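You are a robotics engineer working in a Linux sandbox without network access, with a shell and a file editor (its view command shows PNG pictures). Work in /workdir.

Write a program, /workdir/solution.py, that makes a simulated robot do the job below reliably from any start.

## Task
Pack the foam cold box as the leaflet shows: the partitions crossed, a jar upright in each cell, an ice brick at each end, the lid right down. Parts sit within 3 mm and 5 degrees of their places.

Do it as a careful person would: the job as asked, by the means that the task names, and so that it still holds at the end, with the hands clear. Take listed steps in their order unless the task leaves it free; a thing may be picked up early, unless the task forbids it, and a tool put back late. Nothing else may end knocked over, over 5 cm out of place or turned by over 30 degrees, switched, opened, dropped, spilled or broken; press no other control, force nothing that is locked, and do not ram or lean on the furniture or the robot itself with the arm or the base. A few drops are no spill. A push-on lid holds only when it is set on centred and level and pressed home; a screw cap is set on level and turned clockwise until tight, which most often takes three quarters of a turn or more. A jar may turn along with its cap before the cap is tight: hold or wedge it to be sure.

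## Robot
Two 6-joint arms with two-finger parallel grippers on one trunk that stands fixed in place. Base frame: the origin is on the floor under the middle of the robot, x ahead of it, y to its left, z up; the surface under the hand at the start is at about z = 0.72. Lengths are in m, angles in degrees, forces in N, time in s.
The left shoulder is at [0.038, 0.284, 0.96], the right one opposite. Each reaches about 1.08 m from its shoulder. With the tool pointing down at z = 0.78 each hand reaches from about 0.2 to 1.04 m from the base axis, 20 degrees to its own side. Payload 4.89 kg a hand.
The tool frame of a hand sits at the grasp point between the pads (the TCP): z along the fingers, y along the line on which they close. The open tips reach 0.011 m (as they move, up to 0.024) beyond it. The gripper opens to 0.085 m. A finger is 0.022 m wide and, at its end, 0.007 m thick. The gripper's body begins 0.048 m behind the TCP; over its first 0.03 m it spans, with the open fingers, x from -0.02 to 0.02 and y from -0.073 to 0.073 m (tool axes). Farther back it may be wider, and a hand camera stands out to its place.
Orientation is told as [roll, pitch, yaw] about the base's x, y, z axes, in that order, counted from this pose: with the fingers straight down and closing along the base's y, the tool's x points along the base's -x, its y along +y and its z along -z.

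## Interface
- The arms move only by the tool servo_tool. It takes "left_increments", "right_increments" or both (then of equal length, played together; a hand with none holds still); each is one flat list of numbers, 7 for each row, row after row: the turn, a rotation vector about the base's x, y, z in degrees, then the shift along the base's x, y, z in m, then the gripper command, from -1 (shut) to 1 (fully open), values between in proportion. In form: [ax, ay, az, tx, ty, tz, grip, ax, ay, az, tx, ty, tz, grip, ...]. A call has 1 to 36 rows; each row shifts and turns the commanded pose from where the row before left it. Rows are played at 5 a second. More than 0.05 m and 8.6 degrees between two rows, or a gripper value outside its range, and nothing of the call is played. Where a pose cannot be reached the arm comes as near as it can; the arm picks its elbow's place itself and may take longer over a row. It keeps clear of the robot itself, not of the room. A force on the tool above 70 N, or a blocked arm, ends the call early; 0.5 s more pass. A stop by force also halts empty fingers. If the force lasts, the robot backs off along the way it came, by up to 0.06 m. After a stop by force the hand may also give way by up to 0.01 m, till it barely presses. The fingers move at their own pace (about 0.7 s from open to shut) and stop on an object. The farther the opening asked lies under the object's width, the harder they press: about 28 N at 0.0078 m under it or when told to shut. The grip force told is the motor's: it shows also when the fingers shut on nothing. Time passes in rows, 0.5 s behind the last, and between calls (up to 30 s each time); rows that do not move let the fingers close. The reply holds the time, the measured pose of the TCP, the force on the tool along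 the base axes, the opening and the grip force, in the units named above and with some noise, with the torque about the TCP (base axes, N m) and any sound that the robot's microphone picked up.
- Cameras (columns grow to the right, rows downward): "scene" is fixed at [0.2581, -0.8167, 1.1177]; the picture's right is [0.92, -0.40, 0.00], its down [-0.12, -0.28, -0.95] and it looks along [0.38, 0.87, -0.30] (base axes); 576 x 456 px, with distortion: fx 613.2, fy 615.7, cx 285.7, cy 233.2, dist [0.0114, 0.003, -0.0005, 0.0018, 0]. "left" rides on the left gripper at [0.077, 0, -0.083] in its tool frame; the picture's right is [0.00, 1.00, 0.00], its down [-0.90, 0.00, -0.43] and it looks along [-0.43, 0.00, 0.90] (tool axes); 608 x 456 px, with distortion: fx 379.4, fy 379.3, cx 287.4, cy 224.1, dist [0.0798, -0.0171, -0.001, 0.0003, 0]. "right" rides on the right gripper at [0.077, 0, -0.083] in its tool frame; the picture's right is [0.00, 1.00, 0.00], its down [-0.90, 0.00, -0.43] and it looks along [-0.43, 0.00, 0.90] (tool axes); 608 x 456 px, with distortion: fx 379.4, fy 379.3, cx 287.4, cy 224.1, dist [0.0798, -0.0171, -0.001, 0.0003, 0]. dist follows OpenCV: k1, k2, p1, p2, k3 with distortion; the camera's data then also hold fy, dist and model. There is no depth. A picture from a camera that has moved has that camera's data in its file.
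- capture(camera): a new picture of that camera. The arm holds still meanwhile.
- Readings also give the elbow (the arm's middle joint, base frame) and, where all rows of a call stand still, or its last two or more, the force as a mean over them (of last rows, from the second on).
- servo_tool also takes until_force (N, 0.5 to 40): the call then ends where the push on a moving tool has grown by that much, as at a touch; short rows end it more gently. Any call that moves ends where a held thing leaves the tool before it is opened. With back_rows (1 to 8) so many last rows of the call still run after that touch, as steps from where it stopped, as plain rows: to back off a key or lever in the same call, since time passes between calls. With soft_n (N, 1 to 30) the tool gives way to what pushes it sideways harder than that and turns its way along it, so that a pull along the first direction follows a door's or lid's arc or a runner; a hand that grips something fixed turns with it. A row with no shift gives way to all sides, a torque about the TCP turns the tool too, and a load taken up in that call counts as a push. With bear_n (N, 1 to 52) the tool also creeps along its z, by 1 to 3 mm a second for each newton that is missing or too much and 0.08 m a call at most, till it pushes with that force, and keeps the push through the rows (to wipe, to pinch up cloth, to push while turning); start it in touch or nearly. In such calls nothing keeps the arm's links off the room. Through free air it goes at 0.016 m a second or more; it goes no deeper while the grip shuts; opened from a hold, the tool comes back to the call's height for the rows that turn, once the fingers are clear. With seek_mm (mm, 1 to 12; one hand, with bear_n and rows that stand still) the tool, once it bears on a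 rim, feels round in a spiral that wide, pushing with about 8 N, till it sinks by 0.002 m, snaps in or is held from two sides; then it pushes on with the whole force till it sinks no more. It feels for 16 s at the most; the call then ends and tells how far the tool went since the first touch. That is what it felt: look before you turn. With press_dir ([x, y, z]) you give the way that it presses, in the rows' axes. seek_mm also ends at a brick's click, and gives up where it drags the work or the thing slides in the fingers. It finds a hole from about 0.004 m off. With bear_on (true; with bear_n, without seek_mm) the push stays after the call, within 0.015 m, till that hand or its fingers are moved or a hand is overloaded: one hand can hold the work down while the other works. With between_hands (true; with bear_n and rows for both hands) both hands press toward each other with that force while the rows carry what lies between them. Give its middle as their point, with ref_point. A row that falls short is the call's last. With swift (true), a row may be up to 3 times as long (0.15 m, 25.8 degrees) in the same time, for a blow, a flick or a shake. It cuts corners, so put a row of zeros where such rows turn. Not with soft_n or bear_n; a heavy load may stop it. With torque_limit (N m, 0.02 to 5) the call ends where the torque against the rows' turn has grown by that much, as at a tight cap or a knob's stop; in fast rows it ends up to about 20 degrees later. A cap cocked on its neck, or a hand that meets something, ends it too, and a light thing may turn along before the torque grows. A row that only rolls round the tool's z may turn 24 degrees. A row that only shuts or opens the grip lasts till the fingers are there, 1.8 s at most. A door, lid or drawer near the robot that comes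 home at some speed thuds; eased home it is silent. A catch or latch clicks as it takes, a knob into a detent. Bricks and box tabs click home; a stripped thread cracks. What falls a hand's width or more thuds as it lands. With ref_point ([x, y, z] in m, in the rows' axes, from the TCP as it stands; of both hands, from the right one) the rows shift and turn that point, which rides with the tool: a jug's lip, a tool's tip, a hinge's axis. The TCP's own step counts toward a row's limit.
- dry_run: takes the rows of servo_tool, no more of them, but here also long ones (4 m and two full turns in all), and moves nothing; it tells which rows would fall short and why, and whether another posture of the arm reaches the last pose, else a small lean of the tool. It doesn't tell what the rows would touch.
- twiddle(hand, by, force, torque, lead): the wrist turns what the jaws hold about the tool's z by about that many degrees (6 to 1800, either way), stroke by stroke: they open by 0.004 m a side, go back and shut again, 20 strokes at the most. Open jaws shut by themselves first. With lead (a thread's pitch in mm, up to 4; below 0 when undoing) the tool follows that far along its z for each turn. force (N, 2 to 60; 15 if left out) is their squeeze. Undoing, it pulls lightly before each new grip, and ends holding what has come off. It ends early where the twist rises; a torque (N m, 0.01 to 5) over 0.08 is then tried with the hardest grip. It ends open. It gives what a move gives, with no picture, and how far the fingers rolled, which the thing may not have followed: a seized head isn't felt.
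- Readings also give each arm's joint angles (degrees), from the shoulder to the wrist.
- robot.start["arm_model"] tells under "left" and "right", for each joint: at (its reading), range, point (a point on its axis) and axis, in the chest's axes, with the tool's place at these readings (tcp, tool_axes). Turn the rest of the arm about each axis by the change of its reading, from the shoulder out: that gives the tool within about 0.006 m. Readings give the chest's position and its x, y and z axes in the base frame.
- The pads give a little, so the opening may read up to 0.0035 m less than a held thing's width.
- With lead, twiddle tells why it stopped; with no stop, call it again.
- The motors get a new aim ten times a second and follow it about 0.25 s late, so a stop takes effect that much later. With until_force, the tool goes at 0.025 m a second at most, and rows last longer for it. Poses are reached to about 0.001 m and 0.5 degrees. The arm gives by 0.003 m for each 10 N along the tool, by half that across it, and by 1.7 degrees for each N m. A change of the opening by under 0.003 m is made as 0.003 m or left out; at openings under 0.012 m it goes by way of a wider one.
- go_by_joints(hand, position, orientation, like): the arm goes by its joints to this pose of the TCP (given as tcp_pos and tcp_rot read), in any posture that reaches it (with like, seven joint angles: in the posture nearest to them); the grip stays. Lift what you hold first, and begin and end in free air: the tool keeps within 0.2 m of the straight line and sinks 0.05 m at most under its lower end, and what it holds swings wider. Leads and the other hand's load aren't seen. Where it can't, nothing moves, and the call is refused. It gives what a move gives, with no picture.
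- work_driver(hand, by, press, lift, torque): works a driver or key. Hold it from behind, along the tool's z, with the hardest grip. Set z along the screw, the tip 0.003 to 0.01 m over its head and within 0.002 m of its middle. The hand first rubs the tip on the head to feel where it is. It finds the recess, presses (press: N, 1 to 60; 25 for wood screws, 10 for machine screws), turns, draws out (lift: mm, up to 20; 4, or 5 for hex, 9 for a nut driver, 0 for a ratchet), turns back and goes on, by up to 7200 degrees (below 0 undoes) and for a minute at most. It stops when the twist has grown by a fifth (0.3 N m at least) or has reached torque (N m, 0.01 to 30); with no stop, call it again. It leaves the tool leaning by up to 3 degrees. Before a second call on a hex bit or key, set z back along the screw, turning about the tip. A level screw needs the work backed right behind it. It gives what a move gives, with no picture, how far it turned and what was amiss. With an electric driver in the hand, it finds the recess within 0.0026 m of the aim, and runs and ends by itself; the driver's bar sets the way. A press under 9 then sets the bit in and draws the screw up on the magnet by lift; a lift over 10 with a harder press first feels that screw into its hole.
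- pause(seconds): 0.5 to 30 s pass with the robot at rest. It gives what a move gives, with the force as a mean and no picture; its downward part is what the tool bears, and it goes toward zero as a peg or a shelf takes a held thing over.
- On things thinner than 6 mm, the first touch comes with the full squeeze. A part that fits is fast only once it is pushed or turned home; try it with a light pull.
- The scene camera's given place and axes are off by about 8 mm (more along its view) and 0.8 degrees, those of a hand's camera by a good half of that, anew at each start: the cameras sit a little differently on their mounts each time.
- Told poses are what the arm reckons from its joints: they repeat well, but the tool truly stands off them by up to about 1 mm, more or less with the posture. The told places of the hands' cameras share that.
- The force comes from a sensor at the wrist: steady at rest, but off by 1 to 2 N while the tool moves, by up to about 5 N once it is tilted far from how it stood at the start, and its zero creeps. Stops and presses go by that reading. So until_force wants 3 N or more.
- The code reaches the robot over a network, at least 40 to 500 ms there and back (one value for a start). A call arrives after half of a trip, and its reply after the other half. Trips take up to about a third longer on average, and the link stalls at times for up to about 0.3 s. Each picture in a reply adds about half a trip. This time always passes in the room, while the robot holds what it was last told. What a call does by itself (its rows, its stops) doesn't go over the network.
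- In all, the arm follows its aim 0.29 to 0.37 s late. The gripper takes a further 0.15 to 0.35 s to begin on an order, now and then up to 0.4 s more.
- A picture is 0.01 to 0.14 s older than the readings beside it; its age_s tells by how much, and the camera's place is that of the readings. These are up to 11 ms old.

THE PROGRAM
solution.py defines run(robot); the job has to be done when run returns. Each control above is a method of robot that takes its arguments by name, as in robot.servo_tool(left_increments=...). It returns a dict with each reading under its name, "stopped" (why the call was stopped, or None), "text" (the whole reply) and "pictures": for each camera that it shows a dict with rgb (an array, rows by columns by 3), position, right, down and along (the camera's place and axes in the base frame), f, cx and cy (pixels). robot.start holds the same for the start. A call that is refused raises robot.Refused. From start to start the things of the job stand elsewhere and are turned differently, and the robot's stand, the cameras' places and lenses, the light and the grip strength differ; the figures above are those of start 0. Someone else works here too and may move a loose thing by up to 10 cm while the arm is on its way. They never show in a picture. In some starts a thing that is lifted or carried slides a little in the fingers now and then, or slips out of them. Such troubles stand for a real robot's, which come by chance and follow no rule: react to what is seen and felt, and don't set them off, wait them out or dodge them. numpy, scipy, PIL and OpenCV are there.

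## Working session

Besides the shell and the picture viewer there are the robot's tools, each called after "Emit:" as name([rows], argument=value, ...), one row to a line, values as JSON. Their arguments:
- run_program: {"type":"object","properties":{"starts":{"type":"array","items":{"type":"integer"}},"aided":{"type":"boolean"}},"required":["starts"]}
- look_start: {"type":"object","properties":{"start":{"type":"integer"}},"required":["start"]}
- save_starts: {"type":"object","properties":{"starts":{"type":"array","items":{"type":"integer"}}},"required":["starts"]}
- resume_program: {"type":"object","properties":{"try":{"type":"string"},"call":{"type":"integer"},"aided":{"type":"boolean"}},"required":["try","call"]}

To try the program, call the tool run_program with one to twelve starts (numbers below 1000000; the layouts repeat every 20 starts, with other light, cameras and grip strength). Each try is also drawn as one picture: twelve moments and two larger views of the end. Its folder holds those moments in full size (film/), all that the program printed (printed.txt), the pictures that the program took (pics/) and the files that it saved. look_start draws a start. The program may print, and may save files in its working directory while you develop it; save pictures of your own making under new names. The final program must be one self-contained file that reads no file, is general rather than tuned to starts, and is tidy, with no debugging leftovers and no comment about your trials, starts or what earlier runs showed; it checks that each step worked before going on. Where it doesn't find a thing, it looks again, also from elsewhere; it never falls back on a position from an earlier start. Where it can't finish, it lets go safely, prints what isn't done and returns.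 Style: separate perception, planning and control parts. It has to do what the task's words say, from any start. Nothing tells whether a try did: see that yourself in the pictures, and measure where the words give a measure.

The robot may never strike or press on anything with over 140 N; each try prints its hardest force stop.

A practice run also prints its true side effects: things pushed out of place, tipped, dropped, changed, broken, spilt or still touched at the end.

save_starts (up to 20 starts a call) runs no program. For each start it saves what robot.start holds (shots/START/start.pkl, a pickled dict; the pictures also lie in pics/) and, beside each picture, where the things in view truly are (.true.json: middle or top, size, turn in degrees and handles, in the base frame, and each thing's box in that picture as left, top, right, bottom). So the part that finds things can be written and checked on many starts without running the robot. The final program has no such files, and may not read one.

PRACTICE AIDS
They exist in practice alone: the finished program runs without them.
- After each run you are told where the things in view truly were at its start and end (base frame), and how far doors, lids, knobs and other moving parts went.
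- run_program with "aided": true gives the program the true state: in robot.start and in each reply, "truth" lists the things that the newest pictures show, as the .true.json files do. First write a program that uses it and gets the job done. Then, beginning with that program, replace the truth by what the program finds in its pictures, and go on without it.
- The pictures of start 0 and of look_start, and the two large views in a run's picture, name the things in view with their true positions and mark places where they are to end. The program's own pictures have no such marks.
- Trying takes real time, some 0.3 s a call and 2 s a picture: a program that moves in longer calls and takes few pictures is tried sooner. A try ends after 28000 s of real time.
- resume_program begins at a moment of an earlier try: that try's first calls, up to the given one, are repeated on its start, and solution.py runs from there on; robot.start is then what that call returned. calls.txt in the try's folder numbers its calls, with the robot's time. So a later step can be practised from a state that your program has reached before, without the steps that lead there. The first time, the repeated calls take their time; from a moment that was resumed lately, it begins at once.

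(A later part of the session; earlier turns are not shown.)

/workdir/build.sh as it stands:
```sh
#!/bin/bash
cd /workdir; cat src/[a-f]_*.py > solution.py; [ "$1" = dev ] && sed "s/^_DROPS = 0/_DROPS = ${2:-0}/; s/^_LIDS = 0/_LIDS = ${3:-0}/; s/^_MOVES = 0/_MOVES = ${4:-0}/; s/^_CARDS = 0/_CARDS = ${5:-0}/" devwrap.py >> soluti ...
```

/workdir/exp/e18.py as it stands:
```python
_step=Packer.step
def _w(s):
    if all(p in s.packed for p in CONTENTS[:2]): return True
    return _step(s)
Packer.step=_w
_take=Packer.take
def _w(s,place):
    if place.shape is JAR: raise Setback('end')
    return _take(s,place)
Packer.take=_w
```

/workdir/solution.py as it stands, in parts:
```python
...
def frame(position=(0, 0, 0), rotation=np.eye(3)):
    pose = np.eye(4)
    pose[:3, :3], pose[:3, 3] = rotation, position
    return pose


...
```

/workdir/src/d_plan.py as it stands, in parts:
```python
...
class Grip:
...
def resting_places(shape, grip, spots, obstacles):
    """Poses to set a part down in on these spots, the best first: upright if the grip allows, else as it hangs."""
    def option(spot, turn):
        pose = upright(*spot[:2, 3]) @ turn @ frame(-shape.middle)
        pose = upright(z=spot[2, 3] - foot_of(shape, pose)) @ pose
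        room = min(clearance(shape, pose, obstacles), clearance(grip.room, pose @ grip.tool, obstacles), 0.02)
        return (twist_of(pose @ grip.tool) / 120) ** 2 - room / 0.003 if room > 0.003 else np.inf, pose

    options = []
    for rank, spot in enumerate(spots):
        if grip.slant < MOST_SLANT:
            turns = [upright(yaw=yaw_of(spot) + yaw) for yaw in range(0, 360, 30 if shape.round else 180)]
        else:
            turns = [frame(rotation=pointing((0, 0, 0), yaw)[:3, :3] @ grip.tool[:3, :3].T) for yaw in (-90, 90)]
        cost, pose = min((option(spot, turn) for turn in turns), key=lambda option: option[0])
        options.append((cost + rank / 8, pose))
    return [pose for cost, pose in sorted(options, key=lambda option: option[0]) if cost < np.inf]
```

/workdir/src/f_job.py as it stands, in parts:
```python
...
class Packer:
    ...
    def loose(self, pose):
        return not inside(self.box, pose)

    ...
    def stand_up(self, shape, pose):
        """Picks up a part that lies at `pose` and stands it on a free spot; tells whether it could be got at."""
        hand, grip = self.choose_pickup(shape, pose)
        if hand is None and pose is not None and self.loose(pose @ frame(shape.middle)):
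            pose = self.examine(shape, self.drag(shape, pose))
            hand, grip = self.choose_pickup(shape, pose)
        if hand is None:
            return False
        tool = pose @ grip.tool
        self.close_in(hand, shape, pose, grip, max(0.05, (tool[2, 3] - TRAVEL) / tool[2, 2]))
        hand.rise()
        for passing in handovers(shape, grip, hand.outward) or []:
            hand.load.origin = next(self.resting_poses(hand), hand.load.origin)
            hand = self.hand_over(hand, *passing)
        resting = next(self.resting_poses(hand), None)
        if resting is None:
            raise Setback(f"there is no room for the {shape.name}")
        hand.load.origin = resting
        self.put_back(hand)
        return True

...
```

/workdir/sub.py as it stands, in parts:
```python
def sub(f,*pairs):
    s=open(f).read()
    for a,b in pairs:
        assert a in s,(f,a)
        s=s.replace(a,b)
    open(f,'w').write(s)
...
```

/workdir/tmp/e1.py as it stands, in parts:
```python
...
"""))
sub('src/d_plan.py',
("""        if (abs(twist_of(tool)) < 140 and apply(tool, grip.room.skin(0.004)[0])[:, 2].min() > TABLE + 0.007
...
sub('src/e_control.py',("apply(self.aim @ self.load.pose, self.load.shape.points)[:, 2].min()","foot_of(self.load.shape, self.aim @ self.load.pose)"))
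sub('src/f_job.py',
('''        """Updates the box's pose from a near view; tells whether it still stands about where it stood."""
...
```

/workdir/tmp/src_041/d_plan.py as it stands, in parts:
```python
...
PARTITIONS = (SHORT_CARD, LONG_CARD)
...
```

```bash
cd /workdir && cat showlog.py; ls runs/048_start53 | head; python3 showlog.py runs/048_start53 0 140 '.' | cut -c1-220 | head -120
```

```text
import pickle,sys,re,numpy as np
def show(run,a=0,b=9999,pat='',calls=True):
    m=pickle.load(open(run+'/meta.pkl','rb')); prev={}; ev=m.get('ev',[])
    def out(s):
        if re.search(pat,s): print(s)
    for i,l in enumerate(m['log']+[None]):
        if a<=i<b:
            for c,k,t in ev:
                if c==i: out('   [%d] %s'%(k,t))
        if l is None: break
        o=l['o']; s=l['side']
        cur={(t['name'][:9],tuple(t['centre']),t.get('yaw'),t.get('tilt')) for t in o.get('truth',[]) if t['name'].split()[-1] in('box','partition','jar','brick','lid')}
        ch=[c for c in cur if c not in prev]
        for c in cur: prev[c]=1
        if a<=i<b and calls:
            out(' '.join(str(x) for x in (i,s[0],l['tag'][-34:],o[s+'_tcp_pos'],'Fz',o[s+'_ft_force'][2],'w',o[s+'_gripper_width'],o[s+'_gripper_force'],(o['stopped'] or '')[28:58],ch if i else '')))
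if __name__=='__main__': show(sys.argv[1],int(sys.argv[2]),int(sys.argv[3]),*sys.argv[4:5])
calls.txt
film
film.png
meta.pkl
pics
printed.txt
solution.py
0 l use/park/move/play [0.4494, 0.4205, 1.0501] Fz 0.4 w 0.0853 0.1  
1 r ox/box_guesses/look_from/move/play [0.6475, -0.0195, 1.0962] Fz 0.3 w 0.0853 0.0  []
2 r brate/find_box/look_from/move/play [0.6969, 0.012, 0.9822] Fz -0.2 w 0.0853 0.0  []
   [1] spot calibrate/find_box box v1.00 s0.92 w0.87 err [-4.1, 3.5, -1.9, 0.3]
   [1] calib 1 [-0.   0.3 -2.1] [-4.1, 2.0, 0.0, 0.3] rms 0.14
3 r calibrate/look_from/move/play [0.7036, -0.0044, 1.0019] Fz -0.4 w 0.0853 0.1  []
   [2] spot calibrate box v0.91 s0.89 w0.89 err [-2.3, -4.9, 0.4, 0.3]
   [2] calib 2 [-4.7 -1.7 -3. ] [1.4, -0.3, 0.0, 0.3] rms 0.17
4 r calibrate/look_from/move/play [0.698, 0.0247, 1.0017] Fz -0.1 w 0.0853 0.1  []
   [3] spot calibrate box v0.94 s0.88 w0.86 err [1.1, -0.2, 0.4, 0.2]
   [3] calib 3 [-5.  -1.4 -2.7] [1.3, -0.1, 0.0, 0.2] rms 0.20
5 r calibrate/look_from/move/play [0.7091, 0.0084, 0.935] Fz 0.2 w 0.0853 0.1  []
   [4] spot calibrate box v1.00 s0.90 w0.86 err [1.2, -0.3, 0.4, 0.2]
   [4] calib 4 [-5.4 -1.2 -2.5] [1.3, -0.2, 0.0, 0.2] rms 0.21
6 r calibrate/look_from/move/play [0.6486, 0.0208, 0.9429] Fz -0.3 w 0.0853 0.2  []
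   [5] spot calibrate box v0.94 s0.88 w0.88 err [1.0, -0.7, 0.5, 0.4]
   [5] calib 5 [-5.4 -1.  -2.3] [1.2, -0.2, 0.0, 0.2] rms 0.29
7 r use/park/move/play [0.4504, -0.4195, 1.0495] Fz -0.3 w 0.0853 0.1  []
8 l brate/find_box/look_from/move/play [0.6935, 0.0067, 0.9822] Fz -0.2 w 0.0853 0.1  []
   [6] spot calibrate/find_box box v1.00 s0.88 w0.83 err [-0.8, -1.4, 1.5, 0.4]
   [6] calib 1 [-0.  -0.2  1.4] [-1.3, -1.5, 0.0, 0.5] rms 0.09
9 l calibrate/look_from/move/play [0.7006, -0.0083, 1.0013] Fz 0.0 w 0.0853 0.0  []
   [7] spot calibrate box v0.91 s0.87 w0.87 err [1.8, -2.1, 0.2, 0.5]
   [7] calib 2 [-1.4  0.8  2.1] [0.5, 0.2, 0.0, 0.5] rms 0.11
10 l calibrate/look_from/move/play [0.6978, 0.0255, 1.0022] Fz 0.3 w 0.0853 0.1  []
   [8] spot calibrate box v0.91 s0.84 w0.79 err [0.4, -0.1, 0.3, 0.4]
   [8] calib 3 [-1.6  0.9  2.3] [0.4, 0.2, 0.0, 0.4] rms 0.13
11 l calibrate/look_from/move/play [0.7095, 0.0095, 0.9354] Fz 0.2 w 0.0853 0.1  []
   [9] spot calibrate box v1.00 s0.87 w0.83 err [0.3, -0.1, -0.1, 0.4]
   [9] calib 4 [-1.9  1.6  2.4] [0.4, 0.2, 0.0, 0.5] rms 0.16
12 l calibrate/look_from/move/play [0.6479, 0.0215, 0.9432] Fz 0.6 w 0.0853 0.1  []
   [10] spot calibrate box v0.93 s0.88 w0.87 err [0.4, 0.0, 0.5, 0.4]
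   [10] calib 5 [-2.2  1.5  2.5] [0.4, 0.2, 0.0, 0.4] rms 0.19
13 l o_box/find_box/look_from/move/play [0.6937, 0.0069, 0.983] Fz -0.5 w 0.0853 0.1  []
   [11] spot look_into_box/find_box box v1.00 s0.88 w0.83 err [0.4, 0.3, -0.1, 0.4]
14 l look_into_box/look_from/move/play [0.6628, -0.0308, 0.943] Fz 0.9 w 0.0853 0.1  []
   [12] spot look_into_box box v0.89 s0.91 w0.90 err [0.4, -0.1, 0.3, 0.4]
15 l look_into_box/look_from/move/play [0.6544, 0.0367, 0.943] Fz 0.6 w 0.0853 0.1  []
   [13] spot look_into_box box v0.89 s0.91 w0.89 err [0.2, -0.1, 0.4, 0.4]
16 l ghtings/survey/look_from/move/play [0.5879, 0.3004, 1.0962] Fz 0.1 w 0.0853 0.2  []
17 l take/measure/look_from/move/play [0.6368, 0.3487, 0.905] Fz 0.6 w 0.0853 0.1  []
   [15] spot take/measure short partition v1.00 s0.92 w0.91 err [-0.9, 0.3, 0.5, 0.5]
18 l take/grasp/move/play [0.6503, 0.3496, 0.8797] Fz 0.0 w 0.016 0.1  []
19 l take/grasp/move/play [0.6502, 0.3498, 0.8231] Fz 0.3 w 0.016 0.0  []
   [16] refine grasp short partition v1.00 s0.94 w0.84 err [-1.0, -0.6, 0.7, 0.0]
20 l take/grasp/move/play [0.6489, 0.3496, 0.8189] Fz 0.1 w 0.016 0.0  []
21 l take/grasp/feel_toward/lower/play [0.6487, 0.3494, 0.7785] Fz 0.0 w 0.016 0.0  []
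22 l rasp/shut_on/set_opening/rest/play [0.6486, 0.3494, 0.7785] Fz 0.2 w 0.0027 37.4  []
23 l take/rise/move/play [0.6485, 0.3495, 0.8728] Fz -0.3 w 0.0027 37.7  [('short par', (0.649, 0.348, 0.848), -88.0, 0)]
   [16] PRINT Setback-dropper short partition 3 20
24 l insert/move/play [0.707, 0.009, 0.8731] Fz 0.1 w 0.0 34.3  [('short par', (0.673, 0.298, 0.744), -90.0, 90)]
25 l rt/move/check_load/holds/rest/play [0.707, 0.009, 0.8731] Fz 0.1 w 0.0 34.9  []
   [16] PRINT Setback: the short partition slipped out of the fingers.
26 l make_safe/rise/move/play [0.7067, 0.0092, 0.8801] Fz -0.4 w 0.0 34.7  []
27 l o_box/find_box/look_from/move/play [0.6938, 0.0076, 0.9828] Fz 0.1 w 0.0853 0.1  []
   [17] spot look_into_box/find_box box v1.00 s0.89 w0.85 err [0.4, 0.3, -0.1, 0.4]
28 l look_into_box/look_from/move/play [0.6628, -0.0304, 0.9429] Fz 0.8 w 0.0853 0.0  []
   [18] spot look_into_box box v0.89 s0.90 w0.89 err [0.3, 0.0, 0.1, 0.4]
29 l look_into_box/look_from/move/play [0.6543, 0.0372, 0.9431] Fz 0.7 w 0.0853 0.0  []
   [19] spot look_into_box box v0.89 s0.92 w0.91 err [0.4, 0.1, 0.5, 0.4]
30 l ghtings/survey/look_from/move/play [0.5875, 0.3013, 1.0963] Fz -0.1 w 0.0853 0.1  []
   [20] fallen take/sightings/seek_fallen/fallen_in/<lambda> short partition [0.671 0.298 0.747] tilt 92 ('err', array([-2.,  0.,  3.]), 90)
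31 l fallen/examine/look_from/move/play [0.6529, 0.2606, 0.9164] Fz 0.4 w 0.0853 0.1  []
32 l fallen/examine/look_from/move/play [0.7778, 0.2976, 0.8779] Fz -0.7 w 0.0853 0.0  []
33 l fallen/examine/look_from/move/play [0.7777, 0.2976, 0.879] Fz 0.1 w 0.0853 0.1  []
34 l fallen/examine/look_from/move/play [0.652, 0.337, 0.9157] Fz 0.4 w 0.0853 0.0  []
   [23] fallen take/sightings/seek_fallen/examine/<lambda> short partition [0.673 0.297 0.744] tilt 92 ('err', array([-0., -1.,  0.]), 90)
   [23] sharp take/sightings/seek_fallen/examine/<lambda> short partition [0.673 0.297 0.744] tilt 88 ('err', array([-0., -1.,  0.]), 90)
   [23] pickup left lean 13 twist 91 slant 90 0.05 0.068 [0.039 0.005 0.025]
35 l fallen/stand_up/close_in/move/play [0.6611, 0.2808, 0.8972] Fz 0.2 w 0.068 0.0  []
36 l fallen/stand_up/close_in/move/play [0.669, 0.2249, 0.8796] Fz -0.1 w 0.068 0.0  []
37 l up/close_in/feel_toward/lower/play [0.6721, 0.2546, 0.7496] Fz 0.9 w 0.068 0.1  []
38 l e_in/shut_on/set_opening/rest/play [0.671, 0.2538, 0.7526] Fz 7.7 w 0.05 42.6  [('short par', (0.671, 0.297, 0.744), -90.0, 90)]
39 l eek_fallen/stand_up/rise/move/play [0.6714, 0.2547, 0.8463] Fz 0.1 w 0.05 42.6  [('short par', (0.672, 0.298, 0.838), -90.0, 90)]
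40 l eek_fallen/stand_up/rise/move/play [0.6735, 0.2555, 0.8482] Fz -0.3 w 0.05 42.4  [('short par', (0.674, 0.299, 0.84), -90.0, 90)]
   [23] handover left slant 0 twists 0 -0 0.0036 0.022 [-0.017  0.     0.031]
41 l allen/stand_up/hand_over/move/play [0.6733, 0.2554, 0.9002] Fz 0.3 w 0.05 42.0  [('short par', (0.674, 0.299, 0.892), -90.0, 90)]
42 l allen/stand_up/hand_over/move/play [0.6417, 0.4618, 0.9132] Fz 0.0 w 0.05 42.6  [('short par', (0.682, 0.448, 0.899), 179.0, 45)]
   [23] dry right hand would fall short: row 1 (row 1: joint 3 at its end (1 is at the shoulder); short by 0.044 m and 2.0 degrees; no clear posture reaches the l
43 l allen/stand_up/hand_over/move/play [0.5911, 0.2374, 0.9133] Fz 0.0 w 0.05 42.2  [('short par', (0.631, 0.223, 0.899), 179.0, 45)]
44 r nd_up/hand_over/close_in/move/play [0.648, 0.1553, 0.9699] Fz -1.5 w 0.0221 0.0  []
45 r er/close_in/feel_toward/lower/play [0.6485, 0.2039, 0.9207] Fz -1.3 w 0.0221 0.0  []
46 r e_in/shut_on/set_opening/rest/play [0.6489, 0.2032, 0.92] Fz -0.9 w 0.0032 37.9  [('short par', (0.632, 0.224, 0.901), 179.0, 45)]
47 l up/hand_over/set_opening/rest/play [0.5911, 0.2368, 0.913] Fz 0.2 w 0.068 0.1  [('short par', (0.631, 0.225, 0.901), 180.0, 45)]
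48 l allen/stand_up/hand_over/move/play [0.5906, 0.2931, 0.9693] Fz -0.1 w 0.068 0.2  []
49 l nd_up/hand_over/use/park/move/play [0.4506, 0.4197, 1.0504] Fz 0.1 w 0.068 0.1  []
   [23] dry right hand would fall short: row 1, 2 (row 1: joint 3 at its end (1 is at the shoulder); short by 0.025 m and 16.0 degrees; no clear posture reaches t
   [23] dry right hand would fall short: row 2, 3 (row 2: joint 6 at its end (1 is at the shoulder); short by 0.016 m and 41.0 degrees; another posture of the arm
   [23] dry right hand would fall short: row 1, 2, 3 (row 1: joint 3 at its end (1 is at the shoulder); short by 0.019 m and 14.0 degrees; no clear posture reache
   [23] PRINT Setback: there is no room for the short partition.
50 r make_safe/put_back/move/play [0.6484, 0.2037, 0.8636] Fz -0.8 w 0.0027 38.3  [('short par', (0.631, 0.225, 0.844), 180.0, 45)]
51 r make_safe/put_back/lower/play [0.6484, 0.2039, 0.7878] Fz -1.2 w 0.0027 37.3 d): the force on the tool chan [('short par', (0.631, 0.225, 0.768), 180.0, 45)]
52 r _back/let_go/set_opening/rest/play [0.6485, 0.2038, 0.788] Fz -1.0 w 0.0221 0.2  [('foam cold', (0.706, 0.007, 0.755), -83.0, 0), ('short par', (0.633, 0.224, 0.751), -180.0, 33)]
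53 r make_safe/rise/move/play [0.6489, 0.2037, 0.8804] Fz -1.6 w 0.0221 0.1  [('short par', (0.633, 0.209, 0.73), 180.0, 90)]
54 r o_box/find_box/look_from/move/play [0.6937, 0.0066, 0.983] Fz -0.4 w 0.0848 0.1  []
   [24] spot look_into_box/find_box box v1.00 s0.93 w0.90 err [1.1, 0.4, -0.1, 0.3]
55 r look_into_box/look_from/move/play [0.6628, -0.0344, 0.9437] Fz -0.7 w 0.0848 0.0  []
   [25] spot look_into_box box v0.90 s0.91 w0.90 err [1.0, -0.1, -0.1, 0.3]
56 r look_into_box/look_from/move/play [0.6541, 0.0334, 0.9432] Fz -0.2 w 0.0848 0.0  []
   [26] spot look_into_box box v0.90 s0.93 w0.92 err [1.0, -0.3, 0.3, 0.4]
   [26] fallen empty_out/<lambda> short partition [0.636 0.206 0.731] tilt 94 ('err', array([ 3., -3.,  1.]), 90)
57 r ightings/survey/use/park/move/play [0.4499, -0.4206, 1.0499] Fz 0.0 w 0.0848 0.1  []
58 l ghtings/survey/look_from/move/play [0.5878, 0.2994, 1.0968] Fz -0.1 w 0.0853 0.2  []
   [27] fallen take/sightings/seek_fallen/fallen_in/<lambda> short partition [0.633 0.209 0.73 ] tilt 91 ('err', array([0., 0., 0.]), 90)
59 l fallen/examine/look_from/move/play [0.616, 0.1704, 0.8997] Fz 0.8 w 0.0853 0.0  []
60 l fallen/examine/look_from/move/play [0.7498, 0.2095, 0.8599] Fz -0.1 w 0.0853 0.0  []
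61 l n/examine/look_from/rise/move/play [0.7489, 0.2095, 0.8797] Fz -0.9 w 0.0853 0.0  []
62 l fallen/examine/look_from/move/play [0.616, 0.2478, 0.8991] Fz 0.4 w 0.0853 0.0  []
   [30] fallen take/sightings/seek_fallen/examine/<lambda> short partition [0.633 0.209 0.729] tilt 91 ('err', array([-0.,  0., -1.]), 90)
   [30] sharp take/sightings/seek_fallen/examine/<lambda> short partition [0.633 0.209 0.731] tilt 91 ('err', array([0., 0., 1.]), 90)
   [30] pickup left lean 1 twist 0 slant 90 0.05 0.068 [0.    0.005 0.025]
63 l fallen/stand_up/close_in/move/play [0.633, 0.2058, 0.8803] Fz 0.0 w 0.0685 0.1  []
64 l up/close_in/feel_toward/lower/play [0.6324, 0.2082, 0.7479] Fz 0.5 w 0.0685 0.1  []
65 l e_in/shut_on/set_opening/rest/play [0.6328, 0.2083, 0.7491] Fz 4.9 w 0.05 42.8  [('long part', (0.701, 0.349, 0.754), -88.0, 0), ('foam lid', (0.826, 0.354, 0.759), -88.0, 0), ('short par', (0.633, 0.209, 0.73), -18
66 l eek_fallen/stand_up/rise/move/play [0.6325, 0.2082, 0.8459] Fz -0.2 w 0.05 42.3  [('short par', (0.633, 0.209, 0.827), -180.0, 90)]
   [30] handover left slant 0 twists 0 -0 0.0036 0.022 [-0.052  0.     0.031]
67 l allen/stand_up/hand_over/move/play [0.6323, 0.2083, 0.901] Fz -0.2 w 0.05 42.7  [('short par', (0.633, 0.209, 0.882), -180.0, 90)]
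68 l allen/stand_up/hand_over/move/play [0.6395, 0.2622, 0.9138] Fz -0.2 w 0.05 42.7  [('short par', (0.64, 0.249, 0.901), 179.0, 43)]
69 r nd_up/hand_over/close_in/move/play [0.6931, 0.1786, 0.9699] Fz -1.3 w 0.0212 0.1  []
70 r er/close_in/feel_toward/lower/play [0.6928, 0.2276, 0.9208] Fz -0.7 w 0.0212 0.1  []
```

View /workdir/runs/048_start49/film.png

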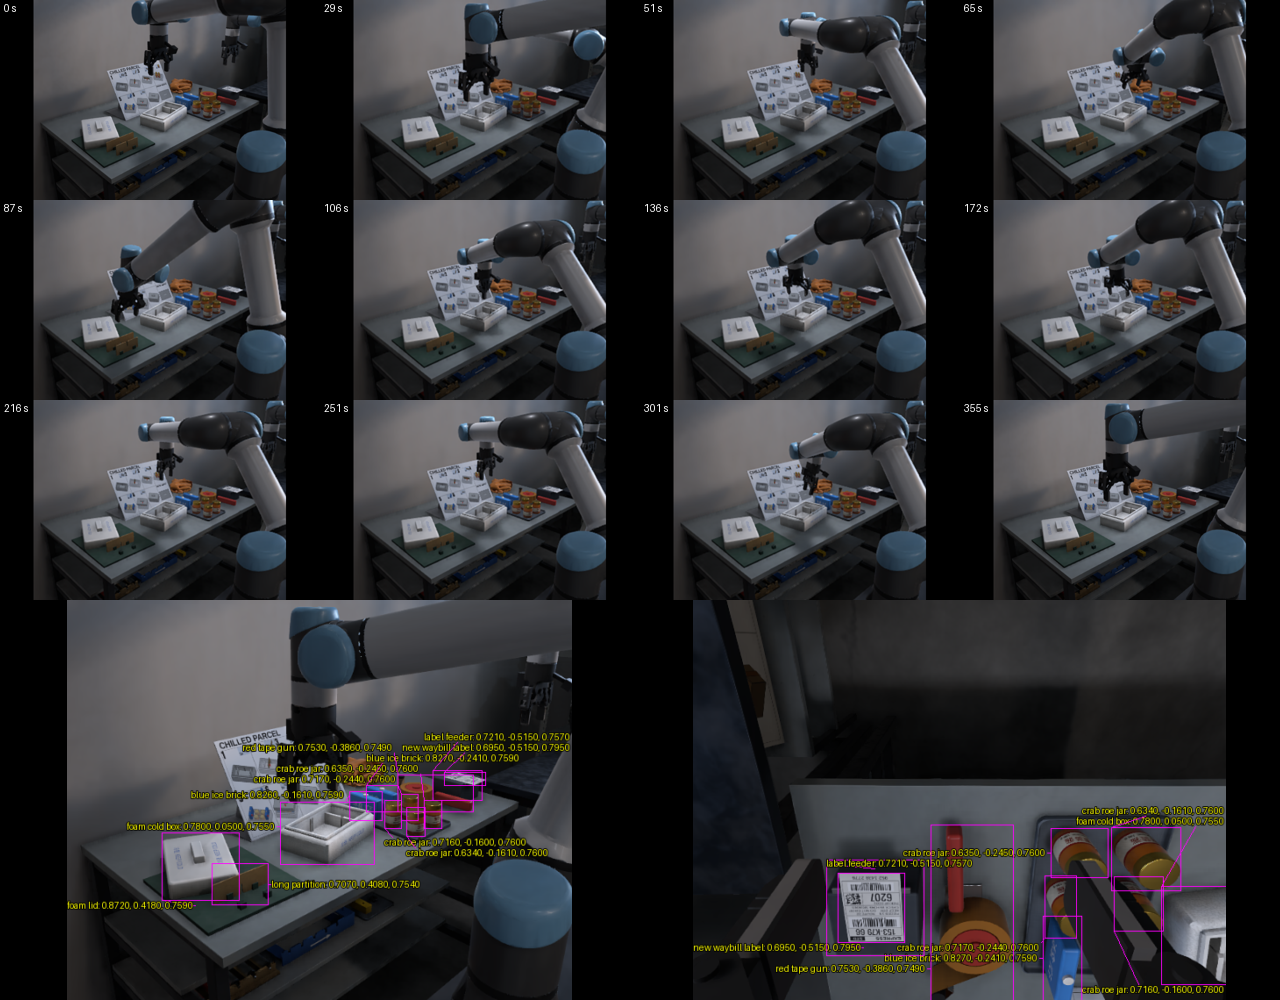

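```bash
cd /workdir && PYTHONPATH=. python3 - <<'E'
from sub import *
sub('src/f_job.py',("if hand is None and pose is not None and self.loose(pose @ frame(shape.middle)):","if hand is None and pose is not None and (shape in PARTITIONS or self.loose(pose @ frame(shape.middle))):"))
sub('src/d_plan.py',("""        cost, pose = min((option(spot, turn) for turn in turns), key=lambda option: option[0])
        options.append((cost + rank / 8, pose))
""","""        best, second = sorted((option(spot, turn) for turn in turns), key=lambda option: option[0])[:2]
        options += [(best[0] + rank / 8, best[1]), (second[0] + rank / 8 + 10, second[1])]
"""))
E
./build.sh dev 0 0 0 3 && cat exp/e18.py >> solution.py; sed -n 308,350p src/f_job.py; cat src/e_control.py
```

```text
2086 solution.py
            self.note(shape, pose)

    def shift(self, hand, target):
        """Lifts the load just clear and sets it down at a pose close by."""
        tool = np.linalg.inv(hand.load.pose)
        hand.move(upright(z=0.004) @ hand.load.origin @ tool)
        hand.move(upright(z=0.004) @ target @ tool)
        hand.set_down(upright(z=-0.005) @ target @ tool, 5)
        self.let_go(hand)

    def push_home(self, hand, shape, pose, lean, forces):
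        """Presses on a part that should stand at `pose`; tells whether it is then felt to be right down."""
        summit = shape.points[:, 2].max()
        tool = pose @ pointing((HANDLING[shape].along, 0, summit), 0, lean) @ upright(z=-tip_length(0))
        return any(abs(hand.press(tool, force) - pose[2, 3] - summit) < 0.002 for force in forces)

    def insert(self, hand, place):
        load, shape = hand.load, place.shape
        taken_at = yaw_of(load.origin)

        def tool_for(height, shift=(0, 0)):
            target = self.target(place, taken_at) @ upright(*shift)
            return at_height(target, height) @ np.linalg.inv(load.pose)

        for shift in [(0, 0), (0, 0), (0.0015, 0), (-0.0015, 0), (0, 0.0015), (0, -0.0015)]:
            hand.travel(tool_for(CARRY))
            view = hand.look()
            if shape not in PARTITIONS:
                fit = fit_held(shape, view, hand.pose @ load.pose)
                if fit.support < 0.55:
                    raise Setback(f"the {shape.name} sits badly in the fingers")
                load.pose = relative(hand.pose, fit.pose)
            hand.hide_load(view)
            if not self.track_box(hand, view):
                continue
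            hand.move(tool_for(CARRY - 0.004, shift))
            descend = hand.lower if shape in PARTITIONS else hand.set_down
            touched = descend(tool_for(TABLE + FLOOR - 0.006, shift), 6)
            excess = (hand.pose @ load.pose)[2, 3] - TABLE - FLOOR
            if touched and excess < 0.022:
                self.filled.add(place)
                self.let_go(hand)
                if shape in PARTITIONS and excess > 0.002:


# ============================================================================
# Control: one arm with its gripper and camera.
# ============================================================================

class Setback(Exception):
    """A step went wrong in a way that another attempt may mend."""


@dataclass
class Load:
    shape: Shape
    pose: np.ndarray    # in the tool's frame
    origin: np.ndarray  # where it may be set down again
    release: float      # opening to let go


class Hand:
    def __init__(self, robot, side):
        self.robot, self.side = robot, side
        self.outward = 1 if side == "left" else -1
        self.read(robot.start)
        self.aim, self.opening = self.pose, FULL_OPENING
        self.mount, self.calibrated = np.eye(4), False
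        self.load = None
        self.parked = False

    def read(self, reply):
        turn = Rotation.from_euler("xyz", reply[self.side + "_tcp_rot"], degrees=True)
        self.pose = frame(reply[self.side + "_tcp_pos"], turn.as_matrix() @ DOWN)
        self.width = reply[self.side + "_gripper_width"]
        self.grip_force = reply[self.side + "_gripper_force"]

    def step(self, start, goal):
        turn = Rotation.from_matrix(goal[:3, :3] @ start[:3, :3].T).as_rotvec(degrees=True)
        return np.append(turn, goal[:3, 3] - start[:3, 3])

    def increments(self, steps):
        command = 2 * self.opening / FULL_OPENING - 1
        return {self.side + "_increments": [float(value) for step in steps for value in (*step, command)]}

    def play(self, goal, shares, **options):
        """Goes toward `goal` in rows that take these shares of the way; tells why it was stopped, if it was."""
        step, self.parked = self.step(self.aim, goal), False
        for first in range(0, len(shares), 36):
            try:
                reply = self.robot.servo_tool(**self.increments(np.outer(shares[first:first + 36], step)), **options)
            except self.robot.Refused as refusal:
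                raise Setback(f"the {self.side} arm refused a move") from refusal
            self.read(reply)
            if reply["stopped"]:
                if "row's line" in reply["stopped"] and step[3:].any():
                    share = (self.pose[:3, 3] - self.aim[:3, 3]) @ step[3:] / (step[3:] @ step[3:])
                    self.aim = frame(self.aim[:3, 3] + share * step[3:], self.aim[:3, :3])
                else:
                    self.aim = self.pose
                return reply["stopped"]
        self.aim = goal
        return None

    def rest(self, rows=3):
        for _ in range(3):
            if not self.play(self.aim, np.zeros(rows)):
                break

    def set_opening(self, opening):
        if opening != self.opening:
            self.opening = opening
            self.rest()

    def holds(self, least, greatest=FULL_OPENING):
        if not (least < self.width < greatest and self.grip_force > 0.6):
            self.rest(6)
        return least < self.width < greatest and self.grip_force > 0.6

    def check_load(self):
        if self.load and not self.holds(min(HANDLING[self.load.shape].widths[0], 0.01)):
            name, self.load = self.load.shape.name, None
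            raise Setback(f"the {name} slipped out of the fingers")

    def move(self, goal):
        """A straight, smooth move through free air, as near to `goal` as the arm gets."""
        for attempt in range(5):
            step = self.step(self.aim, goal)
            rows = int(np.ceil(1.5 * max(np.linalg.norm(step[3:]) / 0.04, np.linalg.norm(step[:3]) / 8.4, 0.1)))
            times = np.linspace(0, 1, rows + 1)
            stopped = self.play(goal, np.append(np.diff(times ** 2 * (3 - 2 * times)), 0))
            self.check_load()
            if stopped and "left the tool" not in stopped:
                raise Setback(f"the {self.side} arm was {stopped}")
            if not stopped:
                miss = self.step(self.pose, goal)
                if np.linalg.norm(miss[3:]) < 0.0015 and np.linalg.norm(miss[:3]) < 1:
                    return
                self.aim = self.pose
                if attempt:
                    return

    def lower(self, goal, force, pace=0.005):
        """A slow move that ends at a touch; tells whether there was one."""
        for _ in range(5):
            rows = int(np.linalg.norm(self.step(self.aim, goal)[3:]) / pace) + 1
            stopped = self.play(goal, np.full(rows, 1 / rows), until_force=force)
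            if not stopped or "left the tool" not in stopped:
                break
            self.check_load()
        return bool(stopped)

    def feel_toward(self, goal, force):
        """Moves the open fingers round a part; tells whether they got there."""
        return not self.lower(goal, force) or relative(self.pose, goal)[2, 3] < 0.005

    def set_down(self, goal, force):
        """Lowers to a touch, and once more if the arm has strayed sideways on its way."""
        touched = self.lower(goal, force)
        stray = self.pose[:2, 3] - goal[:2, 3]
        if not touched or np.linalg.norm(stray) < 0.0006:
            return touched
        self.move(upright(*-stray, 0.005) @ self.aim)
        return self.lower(upright(*-stray) @ goal, force)

    def press(self, tool, force):
        """Presses with shut fingers near this pose; gives the height at which they then lightly touch."""
        self.move(upright(z=0.035) @ tool)
        self.set_opening(0)
        self.lower(upright(z=-0.035) @ tool, force, pace=0.0025)
        self.move(upright(z=0.025) @ tool)
        self.rest(8)
        if not self.lower(upright(z=-0.008) @ tool, 3.5):
            return -np.inf
        return apply(self.pose, [(side * 0.009, 0, tip_length(0)) for side in (-1, 1)])[:, 2].min()

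    def rise(self):
        """Goes straight up till the fingers and their load are above everything."""
        short = TRAVEL - self.aim[2, 3]
        if self.load:
            short = CARRY - foot_of(self.load.shape, self.aim @ self.load.pose)
        if short > 0.002:
            self.move(upright(z=short) @ self.aim)

    def travel(self, goal):
        self.rise()
        for pose in self.route(self.aim, goal):
            self.move(pose)

    @staticmethod
    def route(start, goal):
        """The poses to pass, so that the wrist does not turn the short way round into its stop."""
        if abs(twist_of(goal) - twist_of(start)) < 150:
            return [goal]
        return [pointing((start[:3, 3] + goal[:3, 3]) / 2, (twist_of(goal) + twist_of(start)) / 2), goal]

    @property
    def lean(self):
        return np.degrees(np.arcsin(-self.aim[2, 0]))

    def park(self):
        if not self.parked:
            self.travel(pointing((0.45, 0.42 * self.outward, TABLE + 0.33)))
            self.parked = True

    def reaches(self, goals):
        """Whether the arm gets to all of these poses with a little to spare."""
        shoulder = np.array([0.04, 0.4 * self.outward, 0])
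        path = [self.aim]
        for goal in goals:
            away = (goal[:3, 3] - shoulder) * (1, 1, 0)
            path += self.route(path[-1], frame(0.012 * away / np.linalg.norm(away)) @ goal)
        steps = [self.step(start, goal) for start, goal in zip(path, path[1:])]
        try:
            return "fall short" not in self.robot.dry_run(**self.increments(steps))["text"]
        except self.robot.Refused:
            return False

    def look(self):
        view = View(self.robot.capture(camera=self.side)["pictures"][self.side], self.mount)
        view.hide_fingers(self.pose, self.width)
        return view

    def hide_load(self, view):
        if self.load:
            points = apply(self.pose @ self.load.pose, self.load.shape.points)
            view.hide(np.vstack([points, points - (0, 0, 0.008)]))

    def look_from(self, tool):
        self.rise()
        if not self.load:
            self.opening = FULL_OPENING
        self.travel(tool)
        view = self.look()
        self.hide_load(view)
        return view
```

Emit:
run_program(starts=[49,53,56,57,58,59], aided=true)

```text
start 49: the program ran to its end; ended at 361 s after 161 calls; force stops 0; side effects: none; picture: runs/049_start49/film.png
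truly, at the start (base frame, m): foam cold box middle [0.78, 0.05, 0.755], turned -79.0 degrees; short partition middle [0.655, 0.409, 0.754], turned -92.0 degrees; long partition middle [0.707, 0.408, 0.754], turned -92.0 degrees; crab roe jar middle [0.716, -0.16, 0.76], turned -89.0 degrees; crab roe jar middle [0.717, -0.244, 0.76], turned -89.0 degrees; crab roe jar middle [0.634, -0.161, 0.76], turned -89.0 degrees; crab roe jar middle [0.635, -0.245, 0.76], turned -89.0 degrees; blue ice brick middle [0.826, -0.161, 0.759], turned -89.0 degrees; blue ice brick middle [0.827, -0.241, 0.759], turned -89.0 degrees; foam lid middle [0.872, 0.418, 0.759], turned -25.0 degrees; new waybill label middle [0.695, -0.515, 0.795], turned -90.0 degrees; red tape gun middle [0.753, -0.386, 0.749], turned 2.0 degrees; label feeder middle [0.721, -0.515, 0.757], turned -90.0 degrees; jar tray middle [0.742, -0.202, 0.727], turned -89.0 degrees; partition rack middle [0.775, 0.406, 0.732], turned -92.0 degrees
truly, at the end (base frame, m): foam cold box middle [0.781, 0.05, 0.755], turned -79.0 degrees; short partition middle [0.782, 0.05, 0.759], turned -169.0 degrees; long partition middle [0.782, 0.05, 0.759], turned 101.0 degrees; crab roe jar middle [0.716, -0.16, 0.76], turned -89.0 degrees; crab roe jar middle [0.717, -0.244, 0.76], turned -89.0 degrees; crab roe jar middle [0.634, -0.161, 0.76], turned -89.0 degrees; crab roe jar middle [0.635, -0.245, 0.76], turned -89.0 degrees; blue ice brick middle [0.826, -0.161, 0.759], turned -89.0 degrees; blue ice brick middle [0.827, -0.241, 0.759], turned -89.0 degrees; foam lid middle [0.889, 0.418, 0.759], turned -25.0 degrees; new waybill label middle [0.695, -0.515, 0.795], turned -90.0 degrees; label feeder middle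 [0.721, -0.515, 0.757], turned -90.0 degrees; red tape gun middle [0.753, -0.386, 0.749], turned 2.0 degrees
Setback: the short partition slipped out of the fingers.
Setback: the long partition slipped out of the fingers.
Setback: end.
Done: the box is packed and the lid is right down.

start 53: the program ran to its end; ended at 458 s after 190 calls; force stops 0; side effects: none; picture: runs/049_start53/film.png
truly, at the start (base frame, m): foam cold box middle [0.706, 0.009, 0.755], turned -83.0 degrees; short partition middle [0.649, 0.348, 0.754], turned -88.0 degrees; long partition middle [0.701, 0.35, 0.754], turned -88.0 degrees; crab roe jar middle [0.739, -0.209, 0.76], turned -84.0 degrees; crab roe jar middle [0.748, -0.293, 0.76], turned -84.0 degrees; crab roe jar middle [0.658, -0.217, 0.76], turned -84.0 degrees; crab roe jar middle [0.666, -0.301, 0.76], turned -84.0 degrees; blue ice brick middle [0.849, -0.2, 0.759], turned -84.0 degrees; blue ice brick middle [0.857, -0.28, 0.759], turned -84.0 degrees; foam lid middle [0.827, 0.355, 0.759], turned -88.0 degrees; partition rack middle [0.769, 0.353, 0.732], turned -88.0 degrees; red tape gun middle [0.753, -0.436, 0.749], turned 2.0 degrees; new waybill label middle [0.695, -0.565, 0.795], turned -90.0 degrees; label feeder middle [0.721, -0.565, 0.757], turned -90.0 degrees; jar tray middle [0.768, -0.248, 0.727], turned -84.0 degrees
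truly, at the end (base frame, m): foam cold box middle [0.707, 0.008, 0.755], turned -83.0 degrees; short partition middle [0.707, 0.008, 0.759], turned -173.0 degrees; long partition middle [0.707, 0.007, 0.759], turned -83.0 degrees; crab roe jar middle [0.739, -0.209, 0.76], turned -84.0 degrees; crab roe jar middle [0.748, -0.293, 0.76], turned -84.0 degrees; crab roe jar middle [0.658, -0.217, 0.76], turned -84.0 degrees; crab roe jar middle [0.666, -0.301, 0.76], turned -84.0 degrees; blue ice brick middle [0.849, -0.2, 0.759], turned -84.0 degrees; blue ice brick middle [0.857, -0.28, 0.759], turned -84.0 degrees; foam lid middle [0.826, 0.355, 0.759], turned -88.0 degrees; new waybill label middle [0.695, -0.565, 0.795], turned -90.0 degrees; label feeder middle [0.721, -0.565, 0.757], turned -90.0 degrees; red tape gun middle [0.753, -0.436, 0.749], turned 2.0 degrees
Setback: the short partition slipped out of the fingers.
Setback: the long partition slipped out of the fingers.
Setback: the long partition slipped out of the fingers.
Setback: the long partition slipped out of the fingers.
Setback: end.
Done: the box is packed and the lid is right down.

start 56: the program ran to its end; ended at 1697 s after 630 calls; force stops 0; side effects: none; picture: runs/049_start56/film.png
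truly, at the start (base frame, m): foam cold box middle [0.718, -0.042, 0.755], turned -90.0 degrees; short partition middle [0.567, 0.307, 0.754], turned -98.0 degrees; long partition middle [0.619, 0.3, 0.754], turned -98.0 degrees; crab roe jar middle [0.665, -0.26, 0.76], turned -93.0 degrees; crab roe jar middle [0.66, -0.344, 0.76], turned -93.0 degrees; crab roe jar middle [0.583, -0.256, 0.76], turned -93.0 degrees; crab roe jar middle [0.578, -0.34, 0.76], turned -93.0 degrees; blue ice brick middle [0.774, -0.268, 0.759], turned -93.0 degrees; blue ice brick middle [0.77, -0.348, 0.759], turned -93.0 degrees; foam lid middle [0.741, 0.315, 0.759], turned -89.0 degrees; new waybill label middle [0.645, -0.615, 0.795], turned -90.0 degrees; red tape gun middle [0.704, -0.486, 0.749], turned 2.0 degrees; label feeder middle [0.671, -0.615, 0.757], turned -90.0 degrees; jar tray middle [0.687, -0.304, 0.727], turned -93.0 degrees; partition rack middle [0.686, 0.29, 0.732], turned -98.0 degrees
truly, at the end (base frame, m): foam cold box middle [0.718, -0.043, 0.755], turned -90.0 degrees; short partition middle [0.718, -0.043, 0.759], turned 0.0 degrees; long partition middle [0.786, 0.12, 0.728], turned -19.0 degrees; crab roe jar middle [0.665, -0.26, 0.76], turned -93.0 degrees; crab roe jar middle [0.66, -0.344, 0.76], turned -93.0 degrees; crab roe jar middle [0.583, -0.256, 0.76], turned -93.0 degrees; crab roe jar middle [0.578, -0.34, 0.76], turned -93.0 degrees; blue ice brick middle [0.774, -0.268, 0.759], turned -93.0 degrees; blue ice brick middle [0.77, -0.348, 0.759], turned -93.0 degrees; foam lid middle [0.743, 0.316, 0.759], turned -88.0 degrees; new waybill label middle [0.645, -0.615, 0.795], turned -90.0 degrees; red tape gun middle [0.704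, -0.486, 0.749], turned 2.0 degrees; label feeder middle [0.671, -0.615, 0.757], turned -90.0 degrees; jar tray middle [0.687, -0.304, 0.727], turned -93.0 degrees; partition rack middle [0.688, 0.29, 0.732], turned -98.0 degrees
Setback: the short partition slipped out of the fingers.
Setback: the long partition slipped out of the fingers.
Setback: no long partition is to be seen within reach.
Setback: no long partition is to be seen within reach.
Not in place: long partition, jar, jar, jar, jar, ice brick, ice brick, lid.

start 57: the program ran to its end; ended at 321 s after 138 calls; force stops 0; side effects: none; picture: runs/049_start57/film.png
truly, at the start (base frame, m): foam cold box middle [0.7, -0.04, 0.755], turned -90.0 degrees; short partition middle [0.584, 0.302, 0.754], turned -97.0 degrees; long partition middle [0.636, 0.296, 0.754], turned -97.0 degrees; crab roe jar middle [0.658, -0.246, 0.76], turned -96.0 degrees; crab roe jar middle [0.649, -0.329, 0.76], turned -96.0 degrees; crab roe jar middle [0.577, -0.237, 0.76], turned -96.0 degrees; crab roe jar middle [0.568, -0.321, 0.76], turned -96.0 degrees; blue ice brick middle [0.767, -0.26, 0.759], turned -96.0 degrees; blue ice brick middle [0.759, -0.339, 0.759], turned -96.0 degrees; foam lid middle [0.796, 0.313, 0.759], turned -10.0 degrees; jar tray middle [0.679, -0.29, 0.727], turned -96.0 degrees; red tape gun middle [0.704, -0.486, 0.749], turned 2.0 degrees; new waybill label middle [0.645, -0.615, 0.795], turned -90.0 degrees; label feeder middle [0.671, -0.615, 0.757], turned -90.0 degrees; partition rack middle [0.703, 0.287, 0.732], turned -97.0 degrees
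truly, at the end (base frame, m): foam cold box middle [0.701, -0.04, 0.755], turned -91.0 degrees; short partition middle [0.701, -0.04, 0.759], turned 179.0 degrees; long partition middle [0.701, -0.041, 0.759], turned -91.0 degrees; crab roe jar middle [0.658, -0.246, 0.76], turned -96.0 degrees; crab roe jar middle [0.649, -0.329, 0.76], turned -96.0 degrees; crab roe jar middle [0.577, -0.237, 0.76], turned -96.0 degrees; crab roe jar middle [0.568, -0.321, 0.76], turned -96.0 degrees; blue ice brick middle [0.767, -0.26, 0.759], turned -96.0 degrees; blue ice brick middle [0.759, -0.339, 0.759], turned -96.0 degrees; foam lid middle [0.798, 0.313, 0.759], turned -10.0 degrees; new waybill label middle [0.645, -0.615, 0.795], turned -90.0 degrees; red tape gun middle [0.704, -0.486, 0.749], turned 2.0 degrees; label feeder middle [0.671, -0.615, 0.757], turned -90.0 degrees; jar tray middle [0.679, -0.29, 0.727], turned -96.0 degrees; partition rack middle [0.705, 0.287, 0.732], turned -98.0 degrees
Setback: the short partition slipped out of the fingers.
Setback: the long partition slipped out of the fingers.
Setback: end.
Done: the box is packed and the lid is right down.

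start 58: the program ran to its end; ended at 319 s after 143 calls; force stops 0; side effects: none; picture: runs/049_start58/film.png
truly, at the start (base frame, m): foam cold box middle [0.738, 0.055, 0.755], turned -109.0 degrees; short partition middle [0.615, 0.394, 0.754], turned -92.0 degrees; long partition middle [0.667, 0.392, 0.754], turned -92.0 degrees; crab roe jar middle [0.709, -0.163, 0.76], turned -93.0 degrees; crab roe jar middle [0.705, -0.247, 0.76], turned -93.0 degrees; crab roe jar middle [0.627, -0.159, 0.76], turned -93.0 degrees; crab roe jar middle [0.623, -0.243, 0.76], turned -93.0 degrees; blue ice brick middle [0.819, -0.171, 0.759], turned -93.0 degrees; blue ice brick middle [0.814, -0.251, 0.759], turned -93.0 degrees; foam lid middle [0.793, 0.387, 0.759], turned -92.0 degrees; new waybill label middle [0.695, -0.515, 0.795], turned -90.0 degrees; red tape gun middle [0.753, -0.386, 0.749], turned 2.0 degrees; partition rack middle [0.735, 0.389, 0.732], turned -92.0 degrees; label feeder middle [0.721, -0.515, 0.757], turned -90.0 degrees; jar tray middle [0.732, -0.207, 0.727], turned -93.0 degrees
truly, at the end (base frame, m): foam cold box middle [0.738, 0.055, 0.755], turned -109.0 degrees; short partition middle [0.738, 0.054, 0.759], turned 161.0 degrees; long partition middle [0.738, 0.054, 0.759], turned -109.0 degrees; crab roe jar middle [0.709, -0.163, 0.76], turned -93.0 degrees; crab roe jar middle [0.705, -0.247, 0.76], turned -93.0 degrees; crab roe jar middle [0.627, -0.159, 0.76], turned -93.0 degrees; crab roe jar middle [0.623, -0.243, 0.76], turned -93.0 degrees; blue ice brick middle [0.819, -0.171, 0.759], turned -93.0 degrees; blue ice brick middle [0.814, -0.251, 0.759], turned -93.0 degrees; foam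 lid middle [0.792, 0.387, 0.759], turned -92.0 degrees; new waybill label middle [0.695, -0.515, 0.795], turned -90.0 degrees; label feeder middle [0.721, -0.515, 0.757], turned -90.0 degrees; partition rack middle [0.734, 0.389, 0.732], turned -92.0 degrees; red tape gun middle [0.753, -0.386, 0.749], turned 2.0 degrees
Setback: the short partition slipped out of the fingers.
Setback: the long partition slipped out of the fingers.
Setback: end.
Done: the box is packed and the lid is right down.

start 59: the program ran to its end; ended at 511 s after 205 calls; force stops 0; side effects: none; picture: runs/049_start59/film.png
truly, at the start (base frame, m): foam cold box middle [0.686, -0.044, 0.755], turned -111.0 degrees; short partition middle [0.582, 0.309, 0.754], turned -99.0 degrees; long partition middle [0.633, 0.302, 0.754], turned -99.0 degrees; crab roe jar middle [0.674, -0.26, 0.76], turned -93.0 degrees; crab roe jar middle [0.67, -0.344, 0.76], turned -93.0 degrees; crab roe jar middle [0.592, -0.256, 0.76], turned -93.0 degrees; crab roe jar middle [0.588, -0.34, 0.76], turned -93.0 degrees; blue ice brick middle [0.784, -0.268, 0.759], turned -93.0 degrees; blue ice brick middle [0.78, -0.348, 0.759], turned -93.0 degrees; foam lid middle [0.757, 0.283, 0.759], turned -99.0 degrees; red tape gun middle [0.704, -0.486, 0.749], turned 2.0 degrees; new waybill label middle [0.645, -0.615, 0.795], turned -90.0 degrees; jar tray middle [0.697, -0.304, 0.727], turned -93.0 degrees; label feeder middle [0.671, -0.615, 0.757], turned -90.0 degrees; partition rack middle [0.7, 0.291, 0.732], turned -99.0 degrees
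truly, at the end (base frame, m): foam cold box middle [0.685, -0.044, 0.755], turned -111.0 degrees; short partition middle [0.685, -0.044, 0.759], turned 159.0 degrees; long partition middle [0.685, -0.045, 0.759], turned -111.0 degrees; crab roe jar middle [0.674, -0.26, 0.76], turned -93.0 degrees; crab roe jar middle [0.67, -0.344, 0.76], turned -93.0 degrees; crab roe jar middle [0.592, -0.256, 0.76], turned -93.0 degrees; crab roe jar middle [0.588, -0.34, 0.76], turned -93.0 degrees; blue ice brick middle [0.784, -0.268, 0.759], turned -93.0 degrees; blue ice brick middle [0.78, -0.348, 0.759], turned -93.0 degrees; foam lid middle [0.755, 0.283, 0.759], turned -99.0 degrees; new waybill label middle [0.645, -0.615, 0.795], turned -90.0 degrees; red tape gun middle [0.704, -0.486, 0.749], turned 2.0 degrees; label feeder middle [0.671, -0.615, 0.757], turned -90.0 degrees; jar tray middle [0.697, -0.304, 0.727], turned -93.0 degrees; partition rack middle [0.697, 0.292, 0.732], turned -99.0 degrees
Setback: the short partition slipped out of the fingers.
Setback: the long partition slipped out of the fingers.
Setback: end.
Done: the box is packed and the lid is right down.
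```

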